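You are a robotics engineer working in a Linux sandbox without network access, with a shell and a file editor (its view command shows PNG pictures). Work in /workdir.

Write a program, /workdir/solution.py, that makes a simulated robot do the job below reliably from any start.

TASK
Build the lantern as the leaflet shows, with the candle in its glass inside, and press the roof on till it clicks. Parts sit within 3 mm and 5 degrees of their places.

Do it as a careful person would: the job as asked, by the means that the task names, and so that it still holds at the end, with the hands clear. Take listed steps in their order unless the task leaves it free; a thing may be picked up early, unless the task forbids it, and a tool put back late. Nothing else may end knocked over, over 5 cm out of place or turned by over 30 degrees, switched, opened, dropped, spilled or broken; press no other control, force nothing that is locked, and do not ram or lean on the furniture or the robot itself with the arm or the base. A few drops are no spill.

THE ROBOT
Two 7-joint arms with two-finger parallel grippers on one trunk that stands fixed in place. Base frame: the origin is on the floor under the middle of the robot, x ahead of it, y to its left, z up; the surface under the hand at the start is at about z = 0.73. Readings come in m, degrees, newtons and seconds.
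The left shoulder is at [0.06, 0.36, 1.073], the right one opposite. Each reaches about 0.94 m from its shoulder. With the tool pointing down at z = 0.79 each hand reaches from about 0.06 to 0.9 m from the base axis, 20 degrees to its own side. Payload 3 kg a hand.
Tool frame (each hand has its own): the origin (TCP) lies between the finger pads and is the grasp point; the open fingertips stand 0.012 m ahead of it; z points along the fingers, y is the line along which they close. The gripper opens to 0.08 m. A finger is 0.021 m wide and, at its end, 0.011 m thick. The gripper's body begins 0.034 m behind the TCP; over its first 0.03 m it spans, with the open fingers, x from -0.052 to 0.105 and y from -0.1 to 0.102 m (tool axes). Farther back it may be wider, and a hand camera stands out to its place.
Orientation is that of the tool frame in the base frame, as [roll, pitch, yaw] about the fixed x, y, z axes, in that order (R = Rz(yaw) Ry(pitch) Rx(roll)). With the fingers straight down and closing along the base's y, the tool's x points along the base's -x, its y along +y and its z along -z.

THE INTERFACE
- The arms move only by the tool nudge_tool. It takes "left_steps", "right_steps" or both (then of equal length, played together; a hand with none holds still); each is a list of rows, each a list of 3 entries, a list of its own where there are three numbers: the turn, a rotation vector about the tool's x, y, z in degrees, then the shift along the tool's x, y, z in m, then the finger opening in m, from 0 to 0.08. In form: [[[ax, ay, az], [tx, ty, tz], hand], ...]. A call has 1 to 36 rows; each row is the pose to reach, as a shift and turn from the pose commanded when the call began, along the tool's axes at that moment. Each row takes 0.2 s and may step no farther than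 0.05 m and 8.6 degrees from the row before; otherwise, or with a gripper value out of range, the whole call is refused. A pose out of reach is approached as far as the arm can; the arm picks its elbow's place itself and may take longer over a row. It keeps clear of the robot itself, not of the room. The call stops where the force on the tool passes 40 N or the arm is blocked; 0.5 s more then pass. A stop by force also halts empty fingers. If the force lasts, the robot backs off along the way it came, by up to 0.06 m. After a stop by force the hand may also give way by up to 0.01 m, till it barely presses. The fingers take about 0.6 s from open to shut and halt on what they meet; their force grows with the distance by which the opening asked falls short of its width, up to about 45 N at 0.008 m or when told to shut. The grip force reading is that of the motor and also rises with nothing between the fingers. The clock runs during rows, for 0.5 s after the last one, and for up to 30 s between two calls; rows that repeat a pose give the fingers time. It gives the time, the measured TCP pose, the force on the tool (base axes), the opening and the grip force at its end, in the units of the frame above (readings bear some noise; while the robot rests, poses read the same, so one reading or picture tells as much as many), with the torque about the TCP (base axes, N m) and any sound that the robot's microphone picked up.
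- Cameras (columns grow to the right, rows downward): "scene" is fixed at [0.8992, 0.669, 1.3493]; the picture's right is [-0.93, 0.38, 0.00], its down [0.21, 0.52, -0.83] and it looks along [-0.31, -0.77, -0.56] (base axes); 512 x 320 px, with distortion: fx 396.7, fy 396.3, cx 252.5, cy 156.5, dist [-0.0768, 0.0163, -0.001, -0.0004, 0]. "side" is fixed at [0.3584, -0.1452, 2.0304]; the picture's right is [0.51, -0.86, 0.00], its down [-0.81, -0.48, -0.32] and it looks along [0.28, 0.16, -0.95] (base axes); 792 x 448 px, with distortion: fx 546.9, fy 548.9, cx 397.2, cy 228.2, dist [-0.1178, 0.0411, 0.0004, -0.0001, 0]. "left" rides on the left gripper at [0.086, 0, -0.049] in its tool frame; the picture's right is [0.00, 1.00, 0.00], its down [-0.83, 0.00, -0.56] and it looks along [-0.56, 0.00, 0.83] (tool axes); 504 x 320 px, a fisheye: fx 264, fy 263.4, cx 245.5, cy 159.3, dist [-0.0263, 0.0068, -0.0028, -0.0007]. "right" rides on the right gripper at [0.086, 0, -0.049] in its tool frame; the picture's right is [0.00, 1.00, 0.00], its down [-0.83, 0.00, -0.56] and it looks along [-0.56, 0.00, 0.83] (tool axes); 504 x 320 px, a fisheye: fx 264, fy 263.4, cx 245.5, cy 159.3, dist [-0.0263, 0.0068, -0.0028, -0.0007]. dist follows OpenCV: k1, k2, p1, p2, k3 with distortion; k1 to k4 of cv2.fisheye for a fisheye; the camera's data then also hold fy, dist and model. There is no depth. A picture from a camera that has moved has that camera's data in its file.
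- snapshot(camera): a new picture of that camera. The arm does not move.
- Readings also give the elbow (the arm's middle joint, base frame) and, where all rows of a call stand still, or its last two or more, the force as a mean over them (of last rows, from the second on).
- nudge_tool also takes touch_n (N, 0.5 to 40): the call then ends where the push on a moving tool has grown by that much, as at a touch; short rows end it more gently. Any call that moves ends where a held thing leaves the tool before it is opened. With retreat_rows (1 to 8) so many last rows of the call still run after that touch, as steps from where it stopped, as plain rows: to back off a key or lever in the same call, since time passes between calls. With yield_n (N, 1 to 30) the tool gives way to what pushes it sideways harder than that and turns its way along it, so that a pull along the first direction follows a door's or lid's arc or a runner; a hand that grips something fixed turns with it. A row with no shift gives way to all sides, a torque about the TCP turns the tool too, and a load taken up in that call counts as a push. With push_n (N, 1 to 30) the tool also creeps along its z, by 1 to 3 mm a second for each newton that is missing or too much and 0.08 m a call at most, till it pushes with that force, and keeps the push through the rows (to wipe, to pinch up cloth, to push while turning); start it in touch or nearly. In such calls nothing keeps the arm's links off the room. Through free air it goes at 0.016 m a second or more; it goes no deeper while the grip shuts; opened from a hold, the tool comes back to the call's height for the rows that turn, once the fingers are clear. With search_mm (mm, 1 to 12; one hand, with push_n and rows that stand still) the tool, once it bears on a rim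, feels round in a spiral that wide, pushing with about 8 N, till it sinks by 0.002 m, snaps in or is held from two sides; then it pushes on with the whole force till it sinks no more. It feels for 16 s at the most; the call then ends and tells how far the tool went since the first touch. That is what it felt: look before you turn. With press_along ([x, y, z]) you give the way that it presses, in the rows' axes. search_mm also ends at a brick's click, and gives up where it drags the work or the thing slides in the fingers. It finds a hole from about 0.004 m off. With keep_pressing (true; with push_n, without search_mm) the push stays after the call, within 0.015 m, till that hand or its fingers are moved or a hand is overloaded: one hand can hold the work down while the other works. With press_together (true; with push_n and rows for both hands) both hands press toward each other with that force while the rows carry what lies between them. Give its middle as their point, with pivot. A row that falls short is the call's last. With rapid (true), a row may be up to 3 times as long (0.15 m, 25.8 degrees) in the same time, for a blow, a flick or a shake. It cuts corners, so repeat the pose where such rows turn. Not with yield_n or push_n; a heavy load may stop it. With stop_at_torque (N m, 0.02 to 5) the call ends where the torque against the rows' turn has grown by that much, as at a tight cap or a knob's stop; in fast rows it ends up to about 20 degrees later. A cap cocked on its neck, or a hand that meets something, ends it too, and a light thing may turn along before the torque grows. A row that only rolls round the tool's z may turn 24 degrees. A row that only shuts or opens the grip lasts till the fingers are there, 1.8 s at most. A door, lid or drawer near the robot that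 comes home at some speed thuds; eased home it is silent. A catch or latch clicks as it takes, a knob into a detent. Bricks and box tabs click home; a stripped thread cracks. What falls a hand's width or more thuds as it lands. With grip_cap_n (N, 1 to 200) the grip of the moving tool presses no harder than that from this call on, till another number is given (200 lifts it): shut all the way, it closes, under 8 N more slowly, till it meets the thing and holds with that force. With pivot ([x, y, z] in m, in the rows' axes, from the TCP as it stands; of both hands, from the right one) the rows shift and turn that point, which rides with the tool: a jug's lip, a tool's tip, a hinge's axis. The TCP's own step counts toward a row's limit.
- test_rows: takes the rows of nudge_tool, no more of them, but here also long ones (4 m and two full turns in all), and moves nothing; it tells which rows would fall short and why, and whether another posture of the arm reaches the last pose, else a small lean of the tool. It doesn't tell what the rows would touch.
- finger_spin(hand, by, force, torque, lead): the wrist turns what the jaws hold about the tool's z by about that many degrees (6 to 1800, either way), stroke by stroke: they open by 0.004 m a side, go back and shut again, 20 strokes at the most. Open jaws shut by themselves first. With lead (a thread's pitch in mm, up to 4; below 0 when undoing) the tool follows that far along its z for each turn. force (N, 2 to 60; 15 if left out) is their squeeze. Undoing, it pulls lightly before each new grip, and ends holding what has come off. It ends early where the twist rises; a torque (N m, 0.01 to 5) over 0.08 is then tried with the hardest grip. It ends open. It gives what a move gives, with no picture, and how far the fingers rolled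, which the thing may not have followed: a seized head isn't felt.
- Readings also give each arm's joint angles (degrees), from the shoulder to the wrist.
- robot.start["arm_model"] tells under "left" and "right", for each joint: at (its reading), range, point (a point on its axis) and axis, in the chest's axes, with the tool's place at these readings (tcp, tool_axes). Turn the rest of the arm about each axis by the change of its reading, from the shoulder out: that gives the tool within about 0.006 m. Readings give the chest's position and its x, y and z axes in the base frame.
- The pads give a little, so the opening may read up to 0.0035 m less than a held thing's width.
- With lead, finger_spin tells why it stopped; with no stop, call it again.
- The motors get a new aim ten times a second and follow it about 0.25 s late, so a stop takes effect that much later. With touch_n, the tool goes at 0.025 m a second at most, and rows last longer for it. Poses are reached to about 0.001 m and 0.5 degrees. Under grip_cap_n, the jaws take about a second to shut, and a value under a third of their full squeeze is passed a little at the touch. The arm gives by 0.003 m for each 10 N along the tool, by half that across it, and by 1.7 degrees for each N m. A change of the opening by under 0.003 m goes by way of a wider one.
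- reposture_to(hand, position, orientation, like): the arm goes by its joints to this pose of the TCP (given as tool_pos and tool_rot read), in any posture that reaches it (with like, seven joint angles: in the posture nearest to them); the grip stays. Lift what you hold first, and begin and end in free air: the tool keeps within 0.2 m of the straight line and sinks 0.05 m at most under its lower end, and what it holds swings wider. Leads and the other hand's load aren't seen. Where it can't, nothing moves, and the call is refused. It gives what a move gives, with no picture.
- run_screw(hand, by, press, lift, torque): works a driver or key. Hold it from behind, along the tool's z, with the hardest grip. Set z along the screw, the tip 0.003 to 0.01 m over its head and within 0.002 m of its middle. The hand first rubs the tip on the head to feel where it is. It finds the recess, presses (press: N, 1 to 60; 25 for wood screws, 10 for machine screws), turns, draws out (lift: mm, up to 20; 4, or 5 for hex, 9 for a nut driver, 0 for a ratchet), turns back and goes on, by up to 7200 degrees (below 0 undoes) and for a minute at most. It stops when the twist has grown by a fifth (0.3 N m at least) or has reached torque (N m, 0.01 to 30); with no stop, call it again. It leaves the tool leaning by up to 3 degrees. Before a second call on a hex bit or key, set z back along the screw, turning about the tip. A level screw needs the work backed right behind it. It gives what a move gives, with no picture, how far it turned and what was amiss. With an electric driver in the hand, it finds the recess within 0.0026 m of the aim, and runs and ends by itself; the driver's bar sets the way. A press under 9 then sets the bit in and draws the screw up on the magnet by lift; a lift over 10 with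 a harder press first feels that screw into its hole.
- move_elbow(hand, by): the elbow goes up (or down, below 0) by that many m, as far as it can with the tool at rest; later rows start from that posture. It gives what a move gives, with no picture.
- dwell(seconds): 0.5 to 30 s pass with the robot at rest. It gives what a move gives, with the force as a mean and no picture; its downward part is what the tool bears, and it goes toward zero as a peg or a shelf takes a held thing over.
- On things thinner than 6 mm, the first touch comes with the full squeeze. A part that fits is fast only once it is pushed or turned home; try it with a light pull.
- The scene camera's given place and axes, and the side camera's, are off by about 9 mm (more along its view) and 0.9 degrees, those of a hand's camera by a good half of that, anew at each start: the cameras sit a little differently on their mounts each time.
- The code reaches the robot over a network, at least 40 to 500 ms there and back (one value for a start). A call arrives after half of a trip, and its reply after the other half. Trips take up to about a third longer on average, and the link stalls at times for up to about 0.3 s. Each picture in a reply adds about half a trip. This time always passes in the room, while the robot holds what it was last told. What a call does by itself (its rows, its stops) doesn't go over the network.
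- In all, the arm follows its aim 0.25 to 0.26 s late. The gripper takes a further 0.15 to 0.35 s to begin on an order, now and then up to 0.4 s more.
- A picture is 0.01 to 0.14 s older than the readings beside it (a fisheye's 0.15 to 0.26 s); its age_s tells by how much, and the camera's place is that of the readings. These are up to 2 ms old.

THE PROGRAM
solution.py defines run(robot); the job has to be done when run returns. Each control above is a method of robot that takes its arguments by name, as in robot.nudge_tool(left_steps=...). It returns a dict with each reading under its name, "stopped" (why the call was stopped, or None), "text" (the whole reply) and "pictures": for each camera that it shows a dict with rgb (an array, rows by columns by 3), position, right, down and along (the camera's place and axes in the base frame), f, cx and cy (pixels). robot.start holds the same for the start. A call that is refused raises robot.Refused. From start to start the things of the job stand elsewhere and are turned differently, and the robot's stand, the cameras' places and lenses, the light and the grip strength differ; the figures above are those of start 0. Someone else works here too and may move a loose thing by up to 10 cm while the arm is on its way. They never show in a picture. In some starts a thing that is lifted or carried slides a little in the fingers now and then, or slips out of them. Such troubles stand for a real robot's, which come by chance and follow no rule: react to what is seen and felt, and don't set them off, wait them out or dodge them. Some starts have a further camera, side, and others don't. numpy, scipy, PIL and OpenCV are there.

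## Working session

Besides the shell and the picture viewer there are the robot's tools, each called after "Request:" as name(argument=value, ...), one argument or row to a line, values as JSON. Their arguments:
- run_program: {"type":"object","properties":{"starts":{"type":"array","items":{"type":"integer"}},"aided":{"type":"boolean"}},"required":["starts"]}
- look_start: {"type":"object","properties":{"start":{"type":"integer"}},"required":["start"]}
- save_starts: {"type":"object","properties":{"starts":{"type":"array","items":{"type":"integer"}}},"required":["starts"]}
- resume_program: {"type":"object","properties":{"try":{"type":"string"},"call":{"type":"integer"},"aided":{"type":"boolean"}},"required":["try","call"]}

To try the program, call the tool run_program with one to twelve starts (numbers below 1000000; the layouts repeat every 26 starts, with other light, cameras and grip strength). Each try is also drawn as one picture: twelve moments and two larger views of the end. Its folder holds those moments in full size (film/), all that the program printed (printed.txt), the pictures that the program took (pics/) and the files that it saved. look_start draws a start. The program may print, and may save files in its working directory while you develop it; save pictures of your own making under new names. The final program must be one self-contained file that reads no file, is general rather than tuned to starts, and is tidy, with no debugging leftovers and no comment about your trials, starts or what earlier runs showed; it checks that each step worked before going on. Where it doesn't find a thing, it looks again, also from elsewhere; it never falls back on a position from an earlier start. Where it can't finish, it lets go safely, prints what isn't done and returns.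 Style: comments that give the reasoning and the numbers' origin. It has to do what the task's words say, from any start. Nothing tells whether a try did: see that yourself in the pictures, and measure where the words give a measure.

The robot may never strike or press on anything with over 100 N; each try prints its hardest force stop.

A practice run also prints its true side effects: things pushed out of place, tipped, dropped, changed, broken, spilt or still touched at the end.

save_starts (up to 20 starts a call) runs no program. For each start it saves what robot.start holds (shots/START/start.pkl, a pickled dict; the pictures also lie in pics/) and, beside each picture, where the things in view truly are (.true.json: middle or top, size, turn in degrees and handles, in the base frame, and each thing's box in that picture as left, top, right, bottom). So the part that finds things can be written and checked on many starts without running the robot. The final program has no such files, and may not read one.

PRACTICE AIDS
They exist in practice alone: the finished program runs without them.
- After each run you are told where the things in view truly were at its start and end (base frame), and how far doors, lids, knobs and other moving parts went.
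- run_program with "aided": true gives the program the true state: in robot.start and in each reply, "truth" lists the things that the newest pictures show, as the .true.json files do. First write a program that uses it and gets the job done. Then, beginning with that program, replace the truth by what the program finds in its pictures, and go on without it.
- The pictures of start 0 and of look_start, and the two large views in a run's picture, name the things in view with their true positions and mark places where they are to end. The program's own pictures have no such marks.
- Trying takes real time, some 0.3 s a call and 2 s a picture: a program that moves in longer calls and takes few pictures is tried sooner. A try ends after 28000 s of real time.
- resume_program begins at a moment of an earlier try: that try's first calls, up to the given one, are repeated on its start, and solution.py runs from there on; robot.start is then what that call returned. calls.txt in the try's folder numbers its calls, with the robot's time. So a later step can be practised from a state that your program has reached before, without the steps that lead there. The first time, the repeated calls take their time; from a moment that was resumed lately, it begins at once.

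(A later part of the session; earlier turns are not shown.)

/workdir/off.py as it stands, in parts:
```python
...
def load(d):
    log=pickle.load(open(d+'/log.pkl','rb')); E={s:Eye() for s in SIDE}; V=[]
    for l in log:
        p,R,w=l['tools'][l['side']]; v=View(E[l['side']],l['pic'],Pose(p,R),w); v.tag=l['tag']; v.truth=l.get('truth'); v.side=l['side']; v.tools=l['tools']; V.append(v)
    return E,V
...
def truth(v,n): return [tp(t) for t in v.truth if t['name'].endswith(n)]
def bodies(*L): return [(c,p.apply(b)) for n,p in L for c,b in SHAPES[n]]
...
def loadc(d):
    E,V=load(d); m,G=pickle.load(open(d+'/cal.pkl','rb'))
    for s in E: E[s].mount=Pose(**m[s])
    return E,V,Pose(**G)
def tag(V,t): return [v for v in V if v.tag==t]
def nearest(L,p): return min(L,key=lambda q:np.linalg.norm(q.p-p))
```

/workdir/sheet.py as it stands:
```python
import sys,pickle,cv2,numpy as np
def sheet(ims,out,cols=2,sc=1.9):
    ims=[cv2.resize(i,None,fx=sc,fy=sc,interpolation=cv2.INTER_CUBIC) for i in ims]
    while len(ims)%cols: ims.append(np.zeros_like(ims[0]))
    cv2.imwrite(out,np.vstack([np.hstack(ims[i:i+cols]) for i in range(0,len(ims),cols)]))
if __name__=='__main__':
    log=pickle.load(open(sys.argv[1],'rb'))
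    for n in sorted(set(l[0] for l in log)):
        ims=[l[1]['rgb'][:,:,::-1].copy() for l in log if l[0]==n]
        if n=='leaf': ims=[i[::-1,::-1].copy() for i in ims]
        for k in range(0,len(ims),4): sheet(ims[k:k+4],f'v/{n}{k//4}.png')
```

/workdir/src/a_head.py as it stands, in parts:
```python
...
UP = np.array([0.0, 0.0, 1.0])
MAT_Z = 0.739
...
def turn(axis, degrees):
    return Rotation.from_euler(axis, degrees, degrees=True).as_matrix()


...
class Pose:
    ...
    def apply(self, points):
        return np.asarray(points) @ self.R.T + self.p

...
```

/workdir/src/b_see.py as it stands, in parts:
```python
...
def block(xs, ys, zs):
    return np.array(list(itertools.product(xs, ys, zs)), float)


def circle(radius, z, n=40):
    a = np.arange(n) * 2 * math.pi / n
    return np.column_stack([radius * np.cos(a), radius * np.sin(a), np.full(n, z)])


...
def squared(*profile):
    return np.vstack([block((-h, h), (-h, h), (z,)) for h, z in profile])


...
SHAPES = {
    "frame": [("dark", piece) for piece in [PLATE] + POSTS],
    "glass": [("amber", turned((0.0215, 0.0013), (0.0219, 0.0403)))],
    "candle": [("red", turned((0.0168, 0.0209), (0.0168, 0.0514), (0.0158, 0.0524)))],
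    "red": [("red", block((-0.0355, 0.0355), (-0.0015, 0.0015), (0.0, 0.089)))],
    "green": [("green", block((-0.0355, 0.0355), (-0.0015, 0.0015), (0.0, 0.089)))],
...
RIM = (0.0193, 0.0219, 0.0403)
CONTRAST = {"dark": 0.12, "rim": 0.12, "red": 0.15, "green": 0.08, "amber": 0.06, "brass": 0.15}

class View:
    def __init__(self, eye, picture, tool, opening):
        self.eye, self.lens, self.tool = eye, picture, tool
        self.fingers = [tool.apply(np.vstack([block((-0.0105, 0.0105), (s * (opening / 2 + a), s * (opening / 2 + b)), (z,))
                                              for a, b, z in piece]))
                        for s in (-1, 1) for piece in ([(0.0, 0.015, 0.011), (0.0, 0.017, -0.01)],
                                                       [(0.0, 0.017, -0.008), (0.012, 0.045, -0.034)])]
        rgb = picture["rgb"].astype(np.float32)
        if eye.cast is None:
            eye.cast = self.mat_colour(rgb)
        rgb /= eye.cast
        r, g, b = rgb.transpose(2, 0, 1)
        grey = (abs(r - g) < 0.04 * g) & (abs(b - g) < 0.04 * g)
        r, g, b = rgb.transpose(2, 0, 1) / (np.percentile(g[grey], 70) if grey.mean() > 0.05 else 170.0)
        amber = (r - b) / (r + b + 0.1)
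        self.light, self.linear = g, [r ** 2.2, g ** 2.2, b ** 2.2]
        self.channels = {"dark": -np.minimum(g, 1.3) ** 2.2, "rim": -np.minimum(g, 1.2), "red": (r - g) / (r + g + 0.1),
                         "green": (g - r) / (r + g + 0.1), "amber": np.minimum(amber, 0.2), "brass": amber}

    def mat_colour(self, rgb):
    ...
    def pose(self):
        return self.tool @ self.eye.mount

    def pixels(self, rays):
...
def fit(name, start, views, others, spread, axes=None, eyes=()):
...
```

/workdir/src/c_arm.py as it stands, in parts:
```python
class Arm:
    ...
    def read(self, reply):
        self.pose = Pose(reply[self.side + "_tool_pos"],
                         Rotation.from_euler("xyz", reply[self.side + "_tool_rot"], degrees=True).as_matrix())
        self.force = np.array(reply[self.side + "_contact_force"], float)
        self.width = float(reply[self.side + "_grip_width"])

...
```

```bash
cd /workdir && cat src/exp1.py off.py t1.py
```

```text
import pickle, os
np.set_printoptions(suppress=True, linewidth=200)
MOUNT = Pose([0.086, 0, -0.049], Rotation.from_euler('xyz', [-34.2, 0, 90], degrees=True).as_matrix())
SEEN = {}; PICS = []; LASTT = ['']
def kind(t): return t['name'].split()[-1]
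def fmt(t): return f"{kind(t)}{np.round(np.array(t['centre'])*1e3).astype(int).tolist()}y{t['yaw']:.0f}t{t['tilt']:.0f}".replace(' ', '')
TR = [[]]
def LOG(arm, r):
    extra = [l for l in r['text'].split('\n') if not l.startswith(('left_', 'right_', 'chest', 't:', 'stops so far')) and 'allow a turn' not in l]
    now = [fmt(t) for t in r.get('truth', [])]
    new = [n for n in now if n not in SEEN]
    for n in now: SEEN[n] = 1
    if r.get('truth'): TR[0] = r['truth']
    print('   ', arm.side[0], r['t'], np.round(arm.pose.p*1e3, 1), 'F', arm.force, 'w', arm.width, r[arm.side+'_grasp_force'], extra or '', ' '.join(new))
def tpose(t):
    return Pose([t['centre'][0], t['centre'][1], t['centre'][2]-t['size'][2]/2], turn('z', t['yaw']))
def cloud_at(t):
    c = cloud_of(t)
    return c+[0, 0, t['foot_top_z'][0]-MAT_Z] if len(c) else c
def run(robot):
    A = {s: Arm(robot, s) for s in SIDE}
    W = {}
    def absorb(T):
        for t in T:
            if kind(t) != 'pane': W[kind(t)] = t
    absorb(robot.start['truth'])
    for t in robot.start['truth']: SEEN[fmt(t)] = 1
    print(' '.join(SEEN))
    def shot(a, tag):
        r = robot.snapshot(camera=a.side); absorb(r['truth']); TR[0] = r['truth']
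        pic = dict(r['pictures'][a.side])
        PICS.append(dict(tag=tag, side=a.side, pic=pic, truth=r['truth'], tools={s: (b.pose.p.copy(), b.pose.R.copy(), b.width) for s, b in A.items()}))
        new = [fmt(t) for t in r['truth'] if fmt(t) not in SEEN]
        for n in new: SEEN[n] = 1
        print('  shot', len(PICS)-1, tag, a.side, ' '.join(new))
    def save(): pickle.dump(PICS, open('log.pkl', 'wb'))
    def ok(side, q, m=0.008): return reach_margin(side, q.p, q.R) > m and wrist_allows(side, q.p, q.R)
    def travel(a, q, z=0.92, **kw):
        z = max(z, min(a.aim.p[2], q.p[2]))
        a.go(a.aim.at_height(max(z, a.aim.p[2])), q.at_height(max(z, q.p[2])), q, rest=3, **kw)
    def looking(p, d, yaw, lean):
        R = hand_axes(yaw, lean); return Pose(p-d*(R@MOUNT.R[:, 2])-R@MOUNT.p, R)
    def park(a): travel(a, Pose([0.5, 0.42*SIDE[a.side], 1.0], hand_axes(0)))
    def observe(o, tag):
        F = tpose(W['frame']); q = looking(F.p+[0, 0, 0.11], 0.33, -45*SIDE[o.side], 25)
        travel(o, q, opening=0.0); shot(o, tag)
    def world(skip):
        F = W['frame']['centre']
        return np.vstack([cloud_at(t) for n, t in W.items() if n != skip]+[leaflet(F)]+[cloud_of(dict(name='pane', centre=[F0[0]+.035, F0[1]+.137+.05*k, 0], yaw=0)) for k in range(4)])
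    def best(part, h, opening, targets, cloud, leans, yaws=range(-180, 180, 5), sides=SIDE, round_=False):
        cloud = cloud[np.linalg.norm(cloud[:, :2]-part.p[:2], axis=1) < .22]; cloud = np.vstack([cloud, [0, 0, 0]]); out = []
        for side in sides:
            for yaw in yaws:
                for lean in leans:
                    G = Pose([0, 0, h], hand_axes(yaw, lean)); q = part@G
                    if not (ok(side, q) and ok(side, q.raised(.11))): continue
                    c = clearance(q, opening, cloud)
                    if c < 0: continue
                    for T in targets:
                        e = T@(Pose([0, 0, h], hand_axes(0, lean)) if round_ else G)
                        if ok(side, e, .004) and ok(side, e.raised(.1), .004):
                            m = min(reach_margin(side, q.p, q.R), reach_margin(side, e.p, e.R))
                            out.append((min(c, .012)*1e3+min(m, .03)*100-abs(lean)*.15-(abs(hand_yaw(q.R))+abs(hand_yaw(e.R)))*.01, side, q, e))
        return max(out, key=lambda o: o[0])[1:] if out else None
    try:
        for s, pts in (('right', [(0.62, -0.27), (0.66, -0.05)]), ('left', [(0.66, 0.27), (0.62, 0.07)])):
            park(A['left' if s == 'right' else 'right'])
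            for x, y in pts:
                R = hand_axes(0, -10); travel(A[s], Pose(np.array([x, y, 1.08])-R@MOUNT.p, R), opening=0.08); shot(A[s], 'survey')
        F0 = np.array(W['frame']['centre'])
        for s in ('left', 'right'):
            a = A[s]; F = tpose(W['frame'])
            V = []
            for yaw in np.array([-100, -50, 0, 45])*SIDE[s]:
                for lean in (0, 10, -10, 20, -20):
                    q = looking(F.p+[0, 0, 0.045], 0.22, yaw, lean)
                    if ok(s, q) and q.p[2] > 0.87: V.append(q); break
            for q in V: travel(a, q, 0.88); shot(a, 'calib')
            park(a)
        def fetch(name, a, q, opening, cap):
            travel(a, q.raised(0.045), opening=opening); shot(a, name+' hover')
            return q
        def carry(name, a, q, e, cap, up, opening):
            o = A['left' if a.side == 'right' else 'right']
            a.settle(q.raised(0.02)); a.go(a.aim.raised(-0.02), step=0.01, rest=1, touch_n=8); a.settle(q)
            a.go(opening=0.0, grip_cap_n=cap, rest=3); shot(a, name+' gripped')
            a.go(a.aim.raised(0.02), step=0.01, rest=1)
            a.go(a.aim.raised(0.03), rest=1)
            a.go(a.aim.at_height(e.p[2]+up+0.01), rest=3); shot(a, name+' lifted')
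            if a.width < 0.001: return False
            mid = Pose((a.aim.p+e.p+[0, 0, up+.01])/2, a.aim.R); a.go(mid)
            a.go(e.raised(up+0.01)); a.settle(e.raised(up)); a.go(rest=2); shot(a, name+' above')
            observe(o, name+' observed')
            return a.width > 0.001
        for name, h, opening, zt, cap in (('glass', 0.044, 0.058, 0.025, 25), ('candle', 0.055, 0.048, 0.0175, 200), ('pane', 0.079, .03, 0, 200), ('pane', 0.079, .03, 1, 200), ('pane', 0.079, .03, 2, 200), ('pane', 0.079, .03, 3, 200), ('roof', 0.056, 0.04, 0.095, 200)):
            print('=====', name)
            for attempt in range(3):
                F = tpose(W['frame']); F.R = turn('z', wrap(W['frame']['yaw'], 90))
                if name == 'pane':
                    slot = 3-zt; part = Pose([F0[0]+.035, F0[1]+.1365+.05*slot, MAT_Z])
                    off, ty = [((.039, 0), 90), ((-.039, 0), 90), ((0, -.039), 0), ((0, .039), 0)][zt]
                    plan = best(part, h, opening, [F@Pose([*off, .0115], turn('z', ty+k)) for k in (0, 180)], np.array([[0, 0, 0.]]), range(-25, 26, 5), (0, 180), ['left'])
                else:
                    if W[name]['tilt'] > 25: print('TIPPED'); break
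                    part = tpose(W[name]); targets = [F@Pose([0, 0, zt], turn('z', k)) for k in (0, 90, 180, 270)]
                    plan = best(part, h, opening, targets, world(name), [0] if name != 'roof' else range(-25, 36, 5), round_=name != 'roof')
                if plan is None: print('NO PLAN'); break
                side, q, e = plan; a = A[side]; o = A['left' if side == 'right' else 'right']
                print('plan', side, np.round(hand_yaw(q.R)), np.round(180-q.tilt), np.round(hand_yaw(e.R)))
                park(o); travel(a, q.raised(0.045), opening=opening); shot(a, name+' hover')
                if name != 'pane' and np.linalg.norm(tpose(W[name]).p-part.p) > 0.003: print('MOVED'); continue
                up = dict(glass=0.09, candle=0.095, pane=0.098, roof=0.02)[name]
                if not carry(name, a, q, e, cap, up, opening):
                    print('LOST'); travel(a, a.aim.raised(0.05), opening=0.06); shot(a, name+' lost')
                    if name == 'pane': break
                    continue
                F2 = tpose(W['frame'])
                if np.linalg.norm(F2.p-F.p) > 0.002:
                    print('FRAME MOVED'); F2.R = turn('z', wrap(W['frame']['yaw'], 90)); e = F2@F.inverse()@e; a.settle(e.raised(up))
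                if name in ('glass', 'candle'):
                    a.go(a.aim.raised(-up+0.03), step=0.02, touch_n=5); a.settle(e.raised(0.03)); a.go(rest=2); shot(a, name+' low')
                    a.go(a.aim.raised(-0.03), step=0.003, touch_n=3, rest=1)
                else:
                    a.go(a.aim.raised(-up-0.005), step=0.004, touch_n=5)
                a.go(rest=3); shot(a, name+' down'); shot(o, name+' down')
                a.go(opening=a.width+0.012, rest=2); a.go(a.aim.at_height(0.9 if name != 'roof' else 0.95), rest=3); shot(a, name+' after'); shot(o, name+' after')
                break
            save()
        for a in A.values(): park(a)
    finally:
        save()
import os; os.environ['OMP_NUM_THREADS']='1'; os.environ['OPENBLAS_NUM_THREADS']='1'
exec(open('src/a_head.py').read()+open('src/b_see.py').read())
import pickle,glob,sys,time
from sheet import sheet
np.set_printoptions(suppress=True,linewidth=200,precision=2)
class Eye:
    def __init__(s): s.mount=MOUNT; s.cast=None
def load(d):
    log=pickle.load(open(d+'/log.pkl','rb')); E={s:Eye() for s in SIDE}; V=[]
    for l in log:
        p,R,w=l['tools'][l['side']]; v=View(E[l['side']],l['pic'],Pose(p,R),w); v.tag=l['tag']; v.truth=l.get('truth'); v.side=l['side']; v.tools=l['tools']; V.append(v)
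    return E,V
def tp(t): return Pose([t['centre'][0],t['centre'][1],t['centre'][2]-t['size'][2]/2],turn('z',t['yaw']))
def truth(v,n): return [tp(t) for t in v.truth if t['name'].endswith(n)]
def bodies(*L): return [(c,p.apply(b)) for n,p in L for c,b in SHAPES[n]]
def draw(v,L,others=[],sc=3,box=None,fingers=False):
    im=cv2.resize(v.lens['rgb'][:,:,::-1],None,fx=sc,fy=sc,interpolation=cv2.INTER_CUBIC)
    U=[]
    for n,p in L:
        for c,P,N in contour(n,p,v,others):
            u,w,_=v.pixels(P-v.pose.p); U+=list(zip(u,w))
            for a,b in zip(u,w): cv2.circle(im,(int(((a+.5)*sc-.5)*16),int(((b+.5)*sc-.5)*16)),16,(255,255,0),-1,shift=4)
    if fingers:
        for f in v.fingers:
            u,w,_=v.pixels(outline(f,v.pose.p)[0]-v.pose.p); cv2.polylines(im,[(np.c_[u,w]*sc).astype(np.int32)],True,(255,0,255),1)
    if box:
        c=np.mean(U,0) if U else (250,160); x=int(np.clip(c[0]-box/2,0,504-box))*sc; y=int(np.clip(c[1]-box/2,0,320-box))*sc; im=im[y:y+box*sc,x:x+box*sc].copy()
    return im
def calib(E,V,F):
    return fit('frame',F,[v for v in V if v.tag=='calib'],[],(8,8,.1,.01,.01,5),eyes=list(E.values()))
def mstr(e):
    d=MOUNT.inverse()@e.mount; return f"{d.p*1e3} {Rotation.from_matrix(d.R).as_rotvec(degrees=True)}"
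def calib(E,V,F):
    return fit('frame',F,[v for v in V if v.tag in('calib','survey')],[],(8,8,.1,.01,.01,5),eyes=list(E.values()))
def loadc(d):
    E,V=load(d); m,G=pickle.load(open(d+'/cal.pkl','rb'))
    for s in E: E[s].mount=Pose(**m[s])
    return E,V,Pose(**G)
def tag(V,t): return [v for v in V if v.tag==t]
def nearest(L,p): return min(L,key=lambda q:np.linalg.norm(q.p-p))
exec(open('off.py').read())
for d in sorted(glob.glob('runs/009_start*')):
    E,V=load(d); F=truth(V[6],'frame')[0]; F.p[2]=MAT_Z; t=time.time()
    G,q=calib(E,V,Pose(F.p+[.004,-.003,0],turn('z',3)))
    print(d[-7:],(G.p-F.p)*1e3,round(G.yaw,2),round(q,2),round(time.time()-t,1),mstr(E['left']),mstr(E['right']))
    pickle.dump(({s:e.mount.__dict__ for s,e in E.items()},G.__dict__),open(d+'/cal.pkl','wb'))
```

View /workdir/start0/pics/000_scene.png

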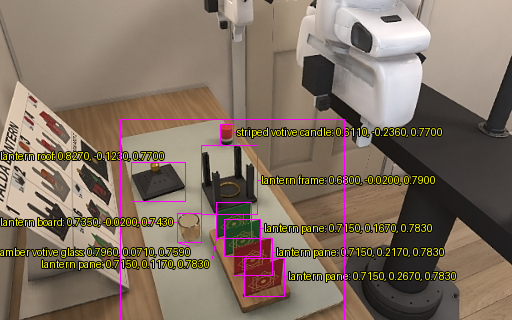

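```bash
cd /workdir && sed -i 's/turned((0.0168, 0.0209), (0.0168, 0.0514), (0.0158, 0.0524))/turned((0.0171, 0.0205), (0.0171, 0.0515), (0.0162, 0.0525))/' src/b_see.py && cat vw.py vw2.py sheet.py t3.py t3s.py && ls runs && python - <<'E'
import json,glob
for s in range(26):
    T={}
    for f in glob.glob(f'shots/{s}/pics/*.true.json'):
        j=json.load(open(f))
        j=j if isinstance(j,list) else j.get('things',j)
        for t in j:
            T[(t['name'],tuple(round(x,3) for x in t['centre']))]=t
    print(s, ' '.join(f"{k[0].split()[-1]}({k[1][0]:.3f},{k[1][1]:.3f})y{t['yaw']:.0f}" for k,t in sorted(T.items()) if 'pane' not in k[0]))
E
```

```text
import sys,pickle,cv2,numpy as np
from sheet import sheet
# usage: vw.py out cols scale run:start:idx,idx ...
ims=[]
for spec in sys.argv[4:]:
    r,s,I=spec.split(':'); log=pickle.load(open(f'runs/{r}_start{s}/log.pkl','rb'))
    for i in I.split(','):
        for k in ([int(i)] if i.lstrip('-').isdigit() else [k for k,l in enumerate(log) if l['tag']==i.replace('_',' ')]):
            im=log[k]['pic']['rgb'][:,:,::-1].copy(); cv2.putText(im,f"{s}:{k} {log[k]['tag']}",(40,14),0,.45,(0,255,255),1); ims.append(im)
sheet(ims,f'v/{sys.argv[1]}.png',int(sys.argv[2]),float(sys.argv[3]))
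import sys,pickle,cv2,numpy as np
from sheet import sheet
# usage: vw2.py out cols scale x0,y0,x1,y1 run:start:idx...
ims=[]; x0,y0,x1,y1=map(int,sys.argv[4].split(','))
for spec in sys.argv[5:]:
    r,S,I=spec.split(':')
    for s in S.split(','):
      log=pickle.load(open(f'runs/{r}_start{s}/log.pkl','rb'))
      for i in I.split(','):
        for k in ([int(i)] if i.lstrip('-').isdigit() else [k for k,l in enumerate(log) if l['tag']==i.replace('_',' ')][:1]):
            im=log[k]['pic']['rgb'][y0:y1,x0:x1,::-1].copy(); cv2.putText(im,f"{s}:{k}",(2,10),0,.35,(0,255,255),1); ims.append(im)
sheet(ims,f'v/{sys.argv[1]}.png',int(sys.argv[2]),float(sys.argv[3]))
import sys,pickle,cv2,numpy as np
def sheet(ims,out,cols=2,sc=1.9):
    ims=[cv2.resize(i,None,fx=sc,fy=sc,interpolation=cv2.INTER_CUBIC) for i in ims]
    while len(ims)%cols: ims.append(np.zeros_like(ims[0]))
    cv2.imwrite(out,np.vstack([np.hstack(ims[i:i+cols]) for i in range(0,len(ims),cols)]))
if __name__=='__main__':
    log=pickle.load(open(sys.argv[1],'rb'))
    for n in sorted(set(l[0] for l in log)):
        ims=[l[1]['rgb'][:,:,::-1].copy() for l in log if l[0]==n]
        if n=='leaf': ims=[i[::-1,::-1].copy() for i in ims]
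        for k in range(0,len(ims),4): sheet(ims[k:k+4],f'v/{n}{k//4}.png')
exec(open('off.py').read())
from collections import defaultdict
D=defaultdict(list); rng=np.random.default_rng(1)
def oth(v,F,n,P,frame=True):
    L=[('frame',F)] if frame else []
    for k in('glass','candle','roof'):
        if k!=n: L+=[(k,p) for p in truth(v,k)]
    L+=[('red' if (p.p[1]>F.p[1]+.21 or (abs(p.p[1]-F.p[1])<.01)) else 'green',p) for p in truth(v,'pane') if np.linalg.norm(p.p-P.p)>.01]
    return bodies(*L)
def hand_axes_of(v):
    y=v.tool.R[:,1]; x=unit(np.cross(y,UP)); return Pose(v.tool.p,np.column_stack([x,np.cross(UP,x),UP]))
for d in sorted(glob.glob('runs/009_start*'))[int(sys.argv[1])::2]:
    E,V,F0=loadc(d); k=-1
    for i,v in enumerate(V):
        if ' ' not in v.tag: continue
        n,ph=v.tag.split(); tn=n
        if n=='pane':
            k+=ph=='hover'; n='red' if k<2 else 'green'
        Ft=truth(v,'frame'); F=F0 if not Ft else Ft[0]
        if Ft: F.p[2]=MAT_Z
        L=truth(v,tn)
        if not L: continue
        if ph=='hover': own=v.side
        P=nearest(L,v.tools[own][0]-[0,0,.07+.04*(ph in('hover','after'))]); 
        if ph in('hover','after') and v.side==own:
            if np.linalg.norm((P.p-v.tool.p)[:2])>.02: continue
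            if ph=='hover': P.p[2]=MAT_Z
            S=Pose(P.p+np.r_[rng.normal(size=2)*.002,0],turn('z',rng.normal()*1)@P.R)
            sp=(3,3,.1,.01,.01,3) if tn!='pane' else (3,3,.1,2,.01,.5)
            if ph=='after': sp=(2,2,3,2,2,2)
            G,q=fit(n,S,[v],oth(v,F,n,P),sp)
        elif ph in('lifted','above') :
            ax=hand_axes_of(v); S=moved(P,ax,np.r_[rng.normal()*.0003,0,.003,0,rng.normal()*.01,0])
            G,q=fit(n,S,[v],oth(v,F,n,P),(.7,.4,4,.4,2,3 if n=='roof' else .3),ax)
        else: G=None
        if G:
            h=dict(glass=.02,candle=.0305,roof=.031,pane=.0445)[tn]
            e=(G.apply([0,0,h])-P.apply([0,0,h]))*1e3@hand_axes_of(v).R
            D[tn+' '+ph].append([*e,wrap(G.yaw-P.yaw),G.tilt,q,int(d.split('start')[1]),i])
        if tn=='pane' and ph=='observed':
            u=V[i-1]; ax=hand_axes_of(u); S=moved(P,ax,np.r_[rng.normal()*.001,0,.003,0,rng.normal()*.02,0])
            fing=[('dark',f) for f in u.fingers]
            for nm,vs in(('obs',[v]),('both',[u,v])):
                G,q=fit(n,S,vs,oth(v,F,n,P)+fing,(2,.3,4,.3,3,.3),ax)
                e=(G.p-P.p)*1e3@ax.R; D['pane foot '+nm].append([*e,wrap(G.yaw-P.yaw),G.tilt,q,int(d.split('start')[1]),i])
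        if tn=='pane' and ph=='hover' and k==0:
            for j in range(4):
                nn='red' if j>1 else 'green'; PP=Pose(F0.p+[.035,.137+.05*j,0]); S=Pose(PP.p+[.003,-.002,0])
                G,q=fit(nn,S,[u for u in V if u.tag in('survey','calib')],oth(V[3],F0,nn,PP),(3,3,.1,2,.01,.5))
                D[f'rack {j}'].append([*(G.apply([0,0,.0445])-PP.p-[0,0,.0445])*1e3,G.yaw,np.degrees(G.R[1,2]),q,int(d.split('start')[1]),i])
        if ph in('above','after') and v.side==own and Ft:
            S=Pose(F.p+np.r_[rng.normal(size=2)*.002,0],turn('z',rng.normal()*1)@F.R)
            G,q=fit('frame',S,[v],oth(v,F,'',Pose(),False),(3,3,.1,.01,.01,2))
            D['F '+tn+' '+ph].append([*(G.p-F.p)*1e3@hand_axes_of(v).R,wrap(G.yaw-F.yaw),G.tilt,q,int(d.split('start')[1]),i])
pickle.dump(dict(D),open(f'v/t3_{sys.argv[1]}.pkl','wb'))
import pickle,numpy as np
np.set_printoptions(suppress=True,linewidth=200,precision=2)
A,B=[pickle.load(open(f'v/t3_{i}.pkl','rb')) for i in(0,1)]
for k in sorted(A):
    v=np.array(A[k]+B.get(k,[])); w=v[np.abs(v[:,:3]).max(1).argmax()]
    print(k.ljust(16),len(v),'mean',v[:,:6].mean(0),'sd',v[:,:5].std(0),'qmin',v[:,5].min().round(2),'worst',w)
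003_start0
004_start0
005_start0
006_start0
006_start2
007_start20
008_start20
009_start0
009_start10
009_start12
009_start13
009_start14
009_start15
009_start17
009_start21
009_start3
009_start4
009_start5
009_start7
0 glass(0.796,0.071)y-148 board(0.735,-0.020)y-90 frame(0.680,-0.020)y-90 roof(0.827,-0.123)y-173 candle(0.611,-0.236)y78
1 glass(0.700,-0.199)y40 board(0.785,0.030)y-90 frame(0.730,0.030)y-90 roof(0.819,-0.210)y136 candle(0.832,0.007)y-44
2 glass(0.809,-0.023)y24 board(0.735,-0.020)y-90 frame(0.680,-0.020)y-90 roof(0.789,-0.224)y-144 candle(0.642,-0.151)y-64
3 glass(0.592,-0.158)y-54 board(0.735,-0.020)y-90 frame(0.680,-0.020)y-90 roof(0.728,-0.258)y-112 candle(0.794,-0.093)y70
4 glass(0.721,-0.271)y-109 board(0.785,-0.070)y-90 frame(0.730,-0.070)y-90 roof(0.854,-0.294)y149 candle(0.647,-0.310)y-146
5 glass(0.637,-0.320)y177 board(0.735,-0.020)y-90 frame(0.680,-0.020)y-90 leaflet(1.032,-0.034)y-90 roof(0.823,0.003)y96 candle(0.845,-0.250)y-1
6 glass(0.834,-0.022)y84 board(0.735,-0.070)y-90 frame(0.680,-0.070)y-90 roof(0.751,-0.224)y104 candle(0.627,-0.335)y-144
7 glass(0.651,-0.226)y146 board(0.735,0.030)y-90 frame(0.680,0.030)y-90 roof(0.837,0.002)y-9 candle(0.778,-0.196)y135
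8 glass(0.682,-0.337)y-70 board(0.735,-0.020)y-90 frame(0.680,-0.020)y-90 roof(0.839,-0.204)y-89 candle(0.865,-0.047)y-113
9 glass(0.850,-0.037)y-53 board(0.735,-0.070)y-90 frame(0.680,-0.070)y-90 roof(0.754,-0.302)y-112 candle(0.595,-0.253)y-7
10 glass(0.769,-0.098)y176 board(0.735,-0.020)y-90 frame(0.680,-0.020)y-90 roof(0.826,-0.261)y-125 candle(0.617,-0.246)y70
11 glass(0.597,-0.224)y49 board(0.735,-0.020)y-90 frame(0.680,-0.020)y-90 roof(0.766,-0.249)y68 candle(0.817,-0.076)y99
12 glass(0.695,-0.131)y139 board(0.735,-0.020)y-90 frame(0.680,-0.020)y-90 roof(0.803,-0.266)y-110 candle(0.801,-0.089)y-134
13 glass(0.634,-0.218)y18 board(0.735,0.030)y-90 frame(0.680,0.030)y-90 roof(0.778,-0.254)y-91 candle(0.592,-0.028)y-121
14 glass(0.613,-0.382)y53 board(0.735,-0.070)y-90 frame(0.680,-0.070)y-90 roof(0.802,-0.344)y-147 candle(0.841,-0.229)y109
15 glass(0.681,-0.246)y-45 board(0.735,-0.070)y-90 frame(0.680,-0.070)y-90 roof(0.839,-0.311)y-92 candle(0.649,-0.358)y-43
16 glass(0.784,0.066)y-173 board(0.735,-0.020)y-90 frame(0.680,-0.020)y-90 roof(0.824,-0.258)y9 candle(0.748,-0.136)y-110
17 glass(0.812,-0.258)y-131 frame(0.680,-0.020)y-90 roof(0.819,-0.087)y174 candle(0.659,-0.305)y141
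18 glass(0.709,0.182)y110 frame(0.780,0.080)y-90 roof(0.857,-0.051)y79 candle(0.760,-0.058)y-116
19 glass(0.617,-0.025)y-78 frame(0.730,-0.070)y-90 roof(0.879,-0.087)y-77 candle(0.638,-0.135)y-144
20 glass(0.588,-0.148)y-21 board(0.735,-0.020)y-90 frame(0.680,-0.020)y-90 roof(0.773,-0.249)y2 candle(0.656,-0.285)y-152
21 glass(0.728,-0.067)y-117 board(0.785,0.030)y-90 frame(0.730,0.030)y-90 roof(0.826,-0.232)y-74 candle(0.725,-0.162)y18
22 glass(0.589,-0.030)y93 board(0.735,0.080)y-90 frame(0.680,0.080)y-90 roof(0.722,-0.190)y0 candle(0.783,0.045)y-27
23 glass(0.847,-0.048)y34 board(0.735,-0.020)y-90 frame(0.680,-0.020)y-90 roof(0.775,-0.168)y102 candle(0.633,-0.289)y178
24 glass(0.846,-0.009)y-123 board(0.735,-0.070)y-90 frame(0.680,-0.070)y-90 roof(0.833,-0.271)y34 candle(0.805,-0.162)y-69
25 glass(0.592,-0.256)y135 frame(0.680,0.030)y-90 roof(0.823,-0.073)y150 candle(0.773,-0.250)y-179
```

```bash
cd /workdir && python vw.py a 4 1 009:4:survey 009:13:survey 009:21:survey
```

```text
(no output)
```

View /workdir/v/a.png

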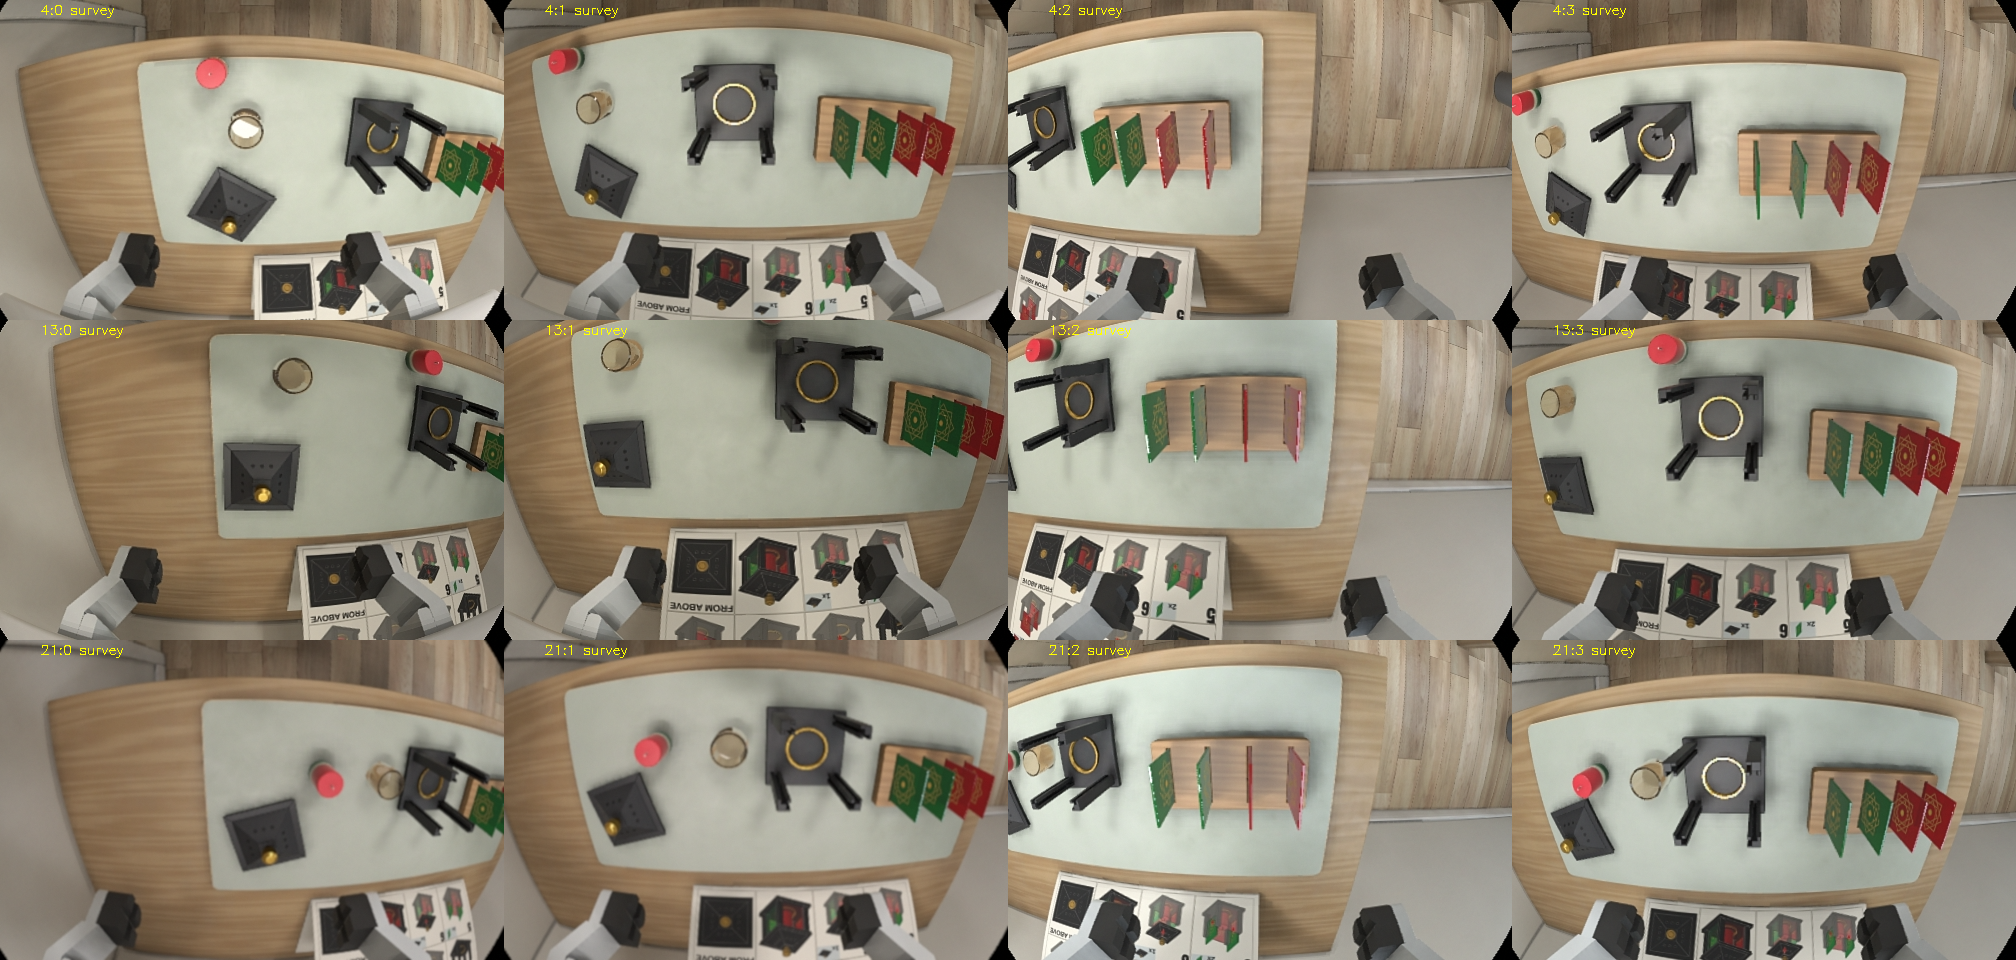

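```bash
cd /workdir && python - <<'E'
s=open('src/b_see.py').read()
s=s.replace('''        self.light, self.linear = g, [r ** 2.2, g ** 2.2, b ** 2.2]
        self.channels = {"dark": -np.minimum(g, 1.3) ** 2.2, "rim": -np.minimum(g, 1.2), "red": (r - g) / (r + g + 0.1),
                         "green": (g - r) / (r + g + 0.1), "amber": np.minimum(amber, 0.2), "brass": amber}
''','''        red = (r - g) / (r + g + 0.1)
        self.linear = [r ** 2.2, g ** 2.2, b ** 2.2]
        self.channels = {"dark": -np.minimum(g, 1.3) ** 2.2, "rim": -np.minimum(g, 1.2), "red": red, "green": -red,
                         "amber": np.minimum(amber, 0.2), "brass": amber}
        plain = (abs(red) < 0.04) & (abs(amber) < 0.045)
        line = cv2.morphologyEx(np.minimum(g, 1.0), cv2.MORPH_BLACKHAT, np.ones((7, 7)))
        self.classes = np.dstack([plain & (g > 0.6), (abs(red) < 0.08) & (abs(amber) < 0.1) & (g < 0.56), red > 0.25,
                                  red < -0.08, (amber > 0.27) & (red < 0.2), (amber > 0.045) & (amber < 0.25) & (g > 0.55),
                                  cv2.dilate(line, np.ones((3, 3))) > 0.1, g >= 0])
''')
s=s.replace('''CONTRAST = {''','''CLASSES = ("mat", "dark", "red", "green", "brass", "amber", "rim")
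CONTRAST = {''')
open('src/b_see.py','w').write(s)
E
cat > src/b_find.py <<'E'
CELL, LAYER = 0.003, 0.006
XS, YS, ZS = np.arange(0.46, 1.0, CELL), np.arange(-0.56, 0.5, CELL), MAT_Z + LAYER * np.arange(17)
SHEET = block((-0.03, -0.015, 0.0, 0.015, 0.03), (0.0,), (0.024, 0.042, 0.06, 0.078, 0.084))
MARGIN = np.vstack([block((-0.044, 0.044), (0.0,), (0.042, 0.06, 0.078)), block((-0.03, 0.0, 0.03), (0.0,), (0.098,))])
PROBES = {
    "frame": [("dark", 0.4, block((-0.04, 0.0, 0.04), (-0.04, 0.0, 0.04), (0.012,))),
              ("dark", 0.6, block((-0.039, 0.039), (-0.039, 0.039), (0.06, 0.078, 0.096))),
              ("dark", -0.5, squared((0.07, 0.012))), ("dark", -0.3, block((-0.07, 0.07), (0.0,), (0.012,)))],
    "roof": [("dark", 0.6, np.vstack([squared((0.043, 0.012), (0.025, 0.024)), circle(0.043, 0.012, 4)])),
             ("brass", 0.4, circle(0.003, 0.054, 4)), ("dark", -0.4, circle(0.068, 0.006, 4))],
    "candle": [("red", 1.0, np.vstack([circle(0.011, z, 6) for z in (0.03, 0.048)])), ("red", -1.0, circle(0.03, 0.042, 8))],
    "glass": [("amber", 0.4, circle(0.008, 0.024, 6)), ("rim", 0.6, circle(0.0206, 0.0403, 20)),
              ("rim", -0.3, circle(0.032, 0.0403, 20))],
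    "red": [("red", 1.0, SHEET), ("red", -0.4, MARGIN)],
    "green": [("green", 1.0, SHEET), ("green", -0.4, MARGIN)],
}


def colour_volume(views):
    sums = np.zeros((len(ZS), len(XS), len(YS), len(CLASSES) + 1), np.float32)
    cells = np.stack(np.meshgrid(XS, YS, indexing="ij") + [np.zeros((len(XS), len(YS)))], -1) if False else np.dstack([*np.meshgrid(XS, YS, indexing="ij"), np.zeros(sums.shape[1:3])])
    for view in views:
        for layer, z in zip(sums, ZS):
            u, v, seen = view.pixels(cells + z * UP - view.pose.p)
            layer[seen] += view.classes[np.rint(v[seen]).astype(int), np.rint(u[seen]).astype(int)]
    return dict(zip(CLASSES, np.moveaxis(sums[..., :-1] / (sums[..., -1:] + 0.5), -1, 0).copy()))


def postures(name):
    yaws = {"frame": range(-45, 45, 15), "roof": range(-45, 45, 15), "glass": [0], "candle": [0]}.get(name, range(-90, 90, 10))
    return [Pose(R=turn("z", yaw)) for yaw in yaws]


def candidates(name, volume, allowed, count):
    scores = []
    for posture in postures(name):
        score = np.zeros(allowed.shape, np.float32)
        for colour, weight, points in PROBES[name]:
            for i, j, k in np.rint(posture.apply(points) / (CELL, CELL, LAYER)).astype(int):
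                score += weight / len(points) * np.roll(volume[colour][np.clip(k, 0, len(ZS) - 1)], (-i, -j), (0, 1))
        scores.append(score * allowed)
    scores = np.array(scores)
    for _ in range(count):
        k, i, j = np.unravel_index(scores.argmax(), scores.shape)
        yield float(scores[k, i, j]), Pose([XS[i], YS[j], MAT_Z]) @ postures(name)[k]
        scores[:, max(i - 5, 0):i + 6, max(j - 5, 0):j + 6] = 0


def mat_cells(volume):
    plain = cv2.morphologyEx((volume["mat"][0] > 0.45).astype(np.uint8), cv2.MORPH_OPEN, np.ones((3, 3)))
    _, labels, stats, _ = cv2.connectedComponentsWithStats(plain)
    return labels == 1 + stats[1:, cv2.CC_STAT_AREA].argmax()
E
sed -i 's/cells = np.stack.*if False else /cells = /' src/b_find.py
sed -i "s#open('src/b_see.py').read())#open('src/b_see.py').read()+open('src/b_find.py').read())#" off.py
cat > t4.py <<'E'
exec(open('off.py').read())
ims=[]
for d in sorted(glob.glob('runs/009_start*'))[int(sys.argv[1])::2]:
    E,V=load(d); t=time.time(); S=tag(V,'survey'); vol=colour_volume(S); mat=mat_cells(vol)
    i,j=np.nonzero(mat); x0,x1,y0,y1=XS[i.min()],XS[i.max()],YS[j.min()],YS[j.max()]
    allowed=(XS<x1+.02)[:,None]&(YS>-9)
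    F=truth(V[6],'frame')[0]
    C=list(candidates('frame',vol,allowed,3))
    print(d[-7:],'mat',((np.array([x0,x1,y0,y1])-F.p[[0,0,1,1]])*1e3).round(),'frame',[(round(s,2),((p.p-F.p)[:2]*1e3).round().tolist(),round(p.yaw)) for s,p in C],round(time.time()-t,1))
    ims.append(np.hstack([(np.dstack([vol[c][k] for c,k in L])*255).astype(np.uint8) for L in ([('mat',0),('dark',2),('red',7)],[('rim',7),('amber',4),('brass',9)],[('dark',15),('green',12),('red',12)])]))
    E,V,F=loadc(d); S=tag(V,'survey')+tag(V,'calib'); vol=colour_volume(S)
    for n in('glass','candle','roof','red','green'):
        T=[p for v in S for p in truth(v,n if n in SHAPES and n not in('red','green') else 'pane')]
        out=[]
        for s,p in candidates(n,vol,allowed,3+(n in('red','green'))):
            G,q=fit(n,p,S,bodies(('frame',F)),(4,4,.1,.01,.01,6)); e=(G.p-nearest(T,G.p).p)[:2]*1e3
            out.append(f"s{s:.2f} q{q:.2f} e{np.linalg.norm(e):.1f}")
        print('    ',n,' | '.join(out),round(time.time()-t,1))
cv2.imwrite(f'v/vol{sys.argv[1]}.png',np.vstack(ims))
E
python t4.py 0 > v/o0.txt & python t4.py 1 > v/o1.txt; wait; cat v/o0.txt v/o1.txt
```

```text
_start0 mat [ -97.  209. -342.  354.] frame [(0.86, [2.0, 3.0], 0), (0.57, [-1.0, -18.0], 0), (0.52, [152.0, -102.0], 0)] 1.2
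     glass s0.80 q0.82 e0.2 | s0.49 q0.09 e322.4 | s0.48 q0.15 e338.8 7.9
     candle s0.80 q0.97 e0.3 | s0.67 q0.97 e0.4 | s0.42 q0.84 e0.6 8.7
     roof s0.90 q0.90 e0.4 | s0.68 q0.06 e181.0 | s0.49 q0.90 e0.4 12.4
     red s0.71 q0.69 e1.0 | s0.51 q0.20 e13.5 | s0.50 q0.33 e25.1 | s0.46 q0.33 e26.7 14.3
     green s0.73 q0.71 e0.3 | s0.64 q0.65 e1.1 | s0.55 q0.23 e11.3 | s0.55 q0.31 e8.2 16.3
start12 mat [-100.  206. -345.  348.] frame [(0.86, [2.0, 3.0], 0), (0.55, [-1.0, -15.0], 0), (0.52, [2.0, 21.0], 0)] 0.9
     glass s0.84 q0.79 e0.4 | s0.46 q0.10 e332.7 | s0.46 q0.14 e242.7 6.5
     candle s0.82 q0.98 e0.1 | s0.40 q0.97 e0.1 | s0.31 q0.97 e0.3 7.4
     roof s0.82 q0.92 e0.5 | s0.68 q0.20 e279.8 | s0.57 q0.92 e0.6 9.6
     red s0.66 q0.68 e0.5 | s0.51 q0.61 e1.0 | s0.47 q0.29 e22.8 | s0.47 q0.33 e26.9 10.8
     green s0.70 q0.68 e0.4 | s0.60 q0.68 e1.4 | s0.52 q0.31 e27.4 | s0.51 q0.21 e13.0 12.0
start14 mat [-100.  209. -352.  347.] frame [(0.8, [2.0, -1.0], 0), (0.57, [2.0, 17.0], 0), (0.52, [5.0, -28.0], 15)] 0.7
     glass s0.46 q0.13 e147.1 | s0.45 q0.09 e39.8 | s0.45 q0.10 e172.6 6.9
     candle s0.62 q0.98 e0.4 | s0.42 q0.87 e0.5 | s0.32 q0.86 e0.8 7.7
     roof s0.81 q0.88 e0.4 | s0.70 q0.04 e299.3 | s0.63 q0.88 e0.3 10.2
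     red s0.58 q0.64 e1.2 | s0.47 q0.61 e1.4 | s0.47 q0.10 e27.6 | s0.44 q0.41 e3.5 11.9
     green s0.69 q0.69 e1.2 | s0.60 q0.63 e0.6 | s0.52 q0.32 e32.8 | s0.51 q0.32 e27.2 13.2
start17 mat [-100.  203. -351.  348.] frame [(0.79, [2.0, 3.0], 0), (0.56, [-1.0, 21.0], 0), (0.47, [-4.0, -21.0], 0)] 0.7
     glass s0.75 q0.78 e0.5 | s0.51 q0.16 e643.6 | s0.48 q0.13 e498.6 6.0
     candle s0.62 q0.96 e0.2 | s0.53 q0.95 e0.1 | s0.37 q0.80 e0.8 7.2
     roof s0.86 q0.86 e0.3 | s0.66 q0.09 e155.9 | s0.50 q0.18 e18.4 11.3
     red s0.70 q0.75 e0.8 | s0.51 q0.20 e19.2 | s0.49 q0.35 e26.6 | s0.47 q0.62 e1.0 12.7
     green s0.71 q0.72 e0.7 | s0.63 q0.69 e1.1 | s0.54 q0.32 e28.8 | s0.53 q0.27 e18.4 14.7
_start3 mat [-100.  209. -351.  348.] frame [(0.84, [2.0, -9.0], 0), (0.75, [-1.0, 9.0], 0), (0.5, [17.0, 24.0], -45)] 0.9
     glass s0.76 q0.75 e0.3 | s0.50 q0.12 e304.1 | s0.48 q0.13 e325.7 8.3
     candle s0.83 q0.97 e0.1 | s0.40 q0.97 e0.1 | s0.39 q0.97 e0.1 9.5
     roof s0.83 q0.93 e0.4 | s0.66 q0.21 e248.0 | s0.57 q0.21 e16.6 13.1
     red s0.65 q0.68 e0.6 | s0.48 q0.22 e19.7 | s0.48 q0.29 e27.9 | s0.48 q0.24 e13.7 15.0
     green s0.73 q0.70 e0.3 | s0.67 q0.72 e1.1 | s0.56 q0.32 e27.9 | s0.55 q0.32 e26.7 17.0
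_start5 mat [-100.  203. -345.  348.] frame [(0.84, [2.0, -3.0], 0), (0.56, [-1.0, 15.0], 0), (0.55, [-4.0, -21.0], 0)] 1.0
     glass s0.54 q0.65 e0.3 | s0.47 q0.12 e445.0 | s0.46 q0.11 e333.8 6.2
     candle s0.67 q0.96 e0.5 | s0.46 q0.86 e0.6 | s0.42 q0.25 e14.1 7.0
     roof s0.85 q0.86 e0.4 | s0.66 q0.16 e145.8 | s0.48 q0.86 e0.5 9.4
     red s0.71 q0.71 e0.8 | s0.50 q0.16 e10.8 | s0.50 q0.26 e21.1 | s0.49 q0.19 e16.5 10.5
     green s0.73 q0.67 e0.5 | s0.59 q0.63 e1.4 | s0.53 q0.26 e26.0 | s0.53 q0.27 e28.4 11.8
start10 mat [ -94.  215. -348.  354.] frame [(0.85, [5.0, -6.0], 0), (0.65, [8.0, 12.0], 0), (0.53, [2.0, -24.0], 0)] 1.4
     glass s0.73 q0.75 e0.7 | s0.45 q0.11 e453.5 | s0.44 q0.12 e336.6 8.4
     candle s0.79 q0.97 e0.4 | s0.66 q0.97 e0.5 | s0.43 q0.82 e0.9 9.2
     roof s0.85 q0.86 e0.9 | s0.68 q0.15 e272.6 | s0.52 q0.87 e0.7 13.1
     red s0.67 q0.66 e0.8 | s0.48 q0.14 e29.9 | s0.47 q0.35 e17.6 | s0.45 q0.13 e358.1 14.9
     green s0.70 q0.66 e0.6 | s0.60 q0.58 e1.2 | s0.53 q0.25 e28.1 | s0.53 q0.19 e11.8 16.1
start13 mat [-103.  197. -344.  349.] frame [(0.82, [-4.0, -2.0], 0), (0.56, [-7.0, -20.0], 0), (0.54, [-4.0, 19.0], 0)] 0.7
     glass s0.76 q0.83 e0.3 | s0.50 q0.19 e389.0 | s0.47 q0.12 e582.7 7.9
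     candle s0.91 q0.89 e0.2 | s0.43 q0.86 e0.5 | s0.33 q0.24 e3.4 9.3
     roof s0.88 q0.90 e0.5 | s0.66 q0.18 e289.4 | s0.56 q0.58 e9.8 12.7
     red s0.62 q0.62 e1.0 | s0.48 q0.60 e1.1 | s0.47 q0.67 e0.7 | s0.46 q0.32 e32.1 14.6
     green s0.71 q0.72 e1.0 | s0.66 q0.74 e1.0 | s0.55 q0.35 e28.0 | s0.54 q0.27 e17.4 16.3
start15 mat [-103.  206. -346.  350.] frame [(0.86, [-1.0, 2.0], 0), (0.56, [-4.0, 23.0], 0), (0.55, [2.0, -28.0], 15)] 1.0
     glass s0.79 q0.90 e0.3 | s0.49 q0.17 e309.7 | s0.48 q0.13 e383.1 6.7
     candle s0.64 q0.93 e0.1 | s0.53 q0.93 e0.5 | s0.36 q0.42 e4.6 7.5
     roof s0.80 q0.90 e0.3 | s0.68 q0.05 e290.4 | s0.62 q0.90 e0.4 9.8
     red s0.64 q0.66 e1.3 | s0.49 q0.12 e24.5 | s0.48 q0.62 e1.3 | s0.48 q0.30 e23.5 10.9
     green s0.72 q0.74 e1.3 | s0.63 q0.67 e0.4 | s0.52 q0.30 e18.2 | s0.52 q0.34 e33.0 12.1
start21 mat [ -99.  216. -359.  352.] frame [(0.78, [3.0, 1.0], 0), (0.66, [3.0, -17.0], 0), (0.52, [87.0, -266.0], 15)] 0.7
     glass s0.75 q0.77 e0.3 | s0.47 q0.12 e305.3 | s0.46 q0.13 e336.2 6.4
     candle s0.80 q0.93 e0.1 | s0.51 q0.92 e0.2 | s0.33 q0.68 e0.8 7.5
     roof s0.89 q0.84 e0.3 | s0.64 q0.14 e288.7 | s0.53 q0.83 e0.2 11.5
     red s0.55 q0.68 e0.5 | s0.49 q0.68 e0.8 | s0.44 q0.31 e27.2 | s0.43 q0.22 e17.6 12.8
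     green s0.70 q0.67 e0.5 | s0.62 q0.65 e0.8 | s0.55 q0.66 e2.0 | s0.55 q0.35 e32.5 14.3
_start4 mat [ -96.  222. -343.  350.] frame [(0.78, [6.0, -4.0], 0), (0.58, [0.0, 14.0], 0), (0.5, [-12.0, -22.0], -45)] 1.0
     glass s0.72 q0.83 e0.6 | s0.49 q0.13 e331.2 | s0.49 q0.17 e336.1 8.5
     candle s0.79 q0.96 e0.4 | s0.67 q0.96 e0.6 | s0.47 q0.86 e0.7 9.8
     roof s0.89 q0.90 e0.7 | s0.66 q0.16 e246.5 | s0.48 q0.30 e0.4 13.5
     red s0.63 q0.72 e0.9 | s0.50 q0.65 e0.5 | s0.49 q0.67 e1.3 | s0.46 q0.33 e28.9 15.4
     green s0.74 q0.75 e1.1 | s0.65 q0.76 e1.1 | s0.55 q0.36 e32.7 | s0.55 q0.31 e27.4 17.3
_start7 mat [-103.  209. -350.  346.] frame [(0.85, [-1.0, -8.0], 0), (0.54, [2.0, 10.0], 0), (0.53, [158.0, -23.0], 0)] 1.0
     glass s0.65 q0.74 e0.2 | s0.47 q0.09 e429.7 | s0.46 q0.12 e445.4 7.2
     candle s0.76 q0.95 e0.2 | s0.53 q0.92 e0.5 | s0.33 q0.09 e20.7 8.1
     roof s0.86 q0.82 e0.4 | s0.74 q0.82 e0.3 | s0.69 q0.17 e170.8 10.7
     red s0.59 q0.63 e1.3 | s0.51 q0.65 e0.6 | s0.51 q0.65 e1.5 | s0.48 q0.15 e24.9 11.8
     green s0.69 q0.67 e0.7 | s0.61 q0.59 e1.3 | s0.52 q0.28 e19.0 | s0.52 q0.32 e32.4 12.9
```

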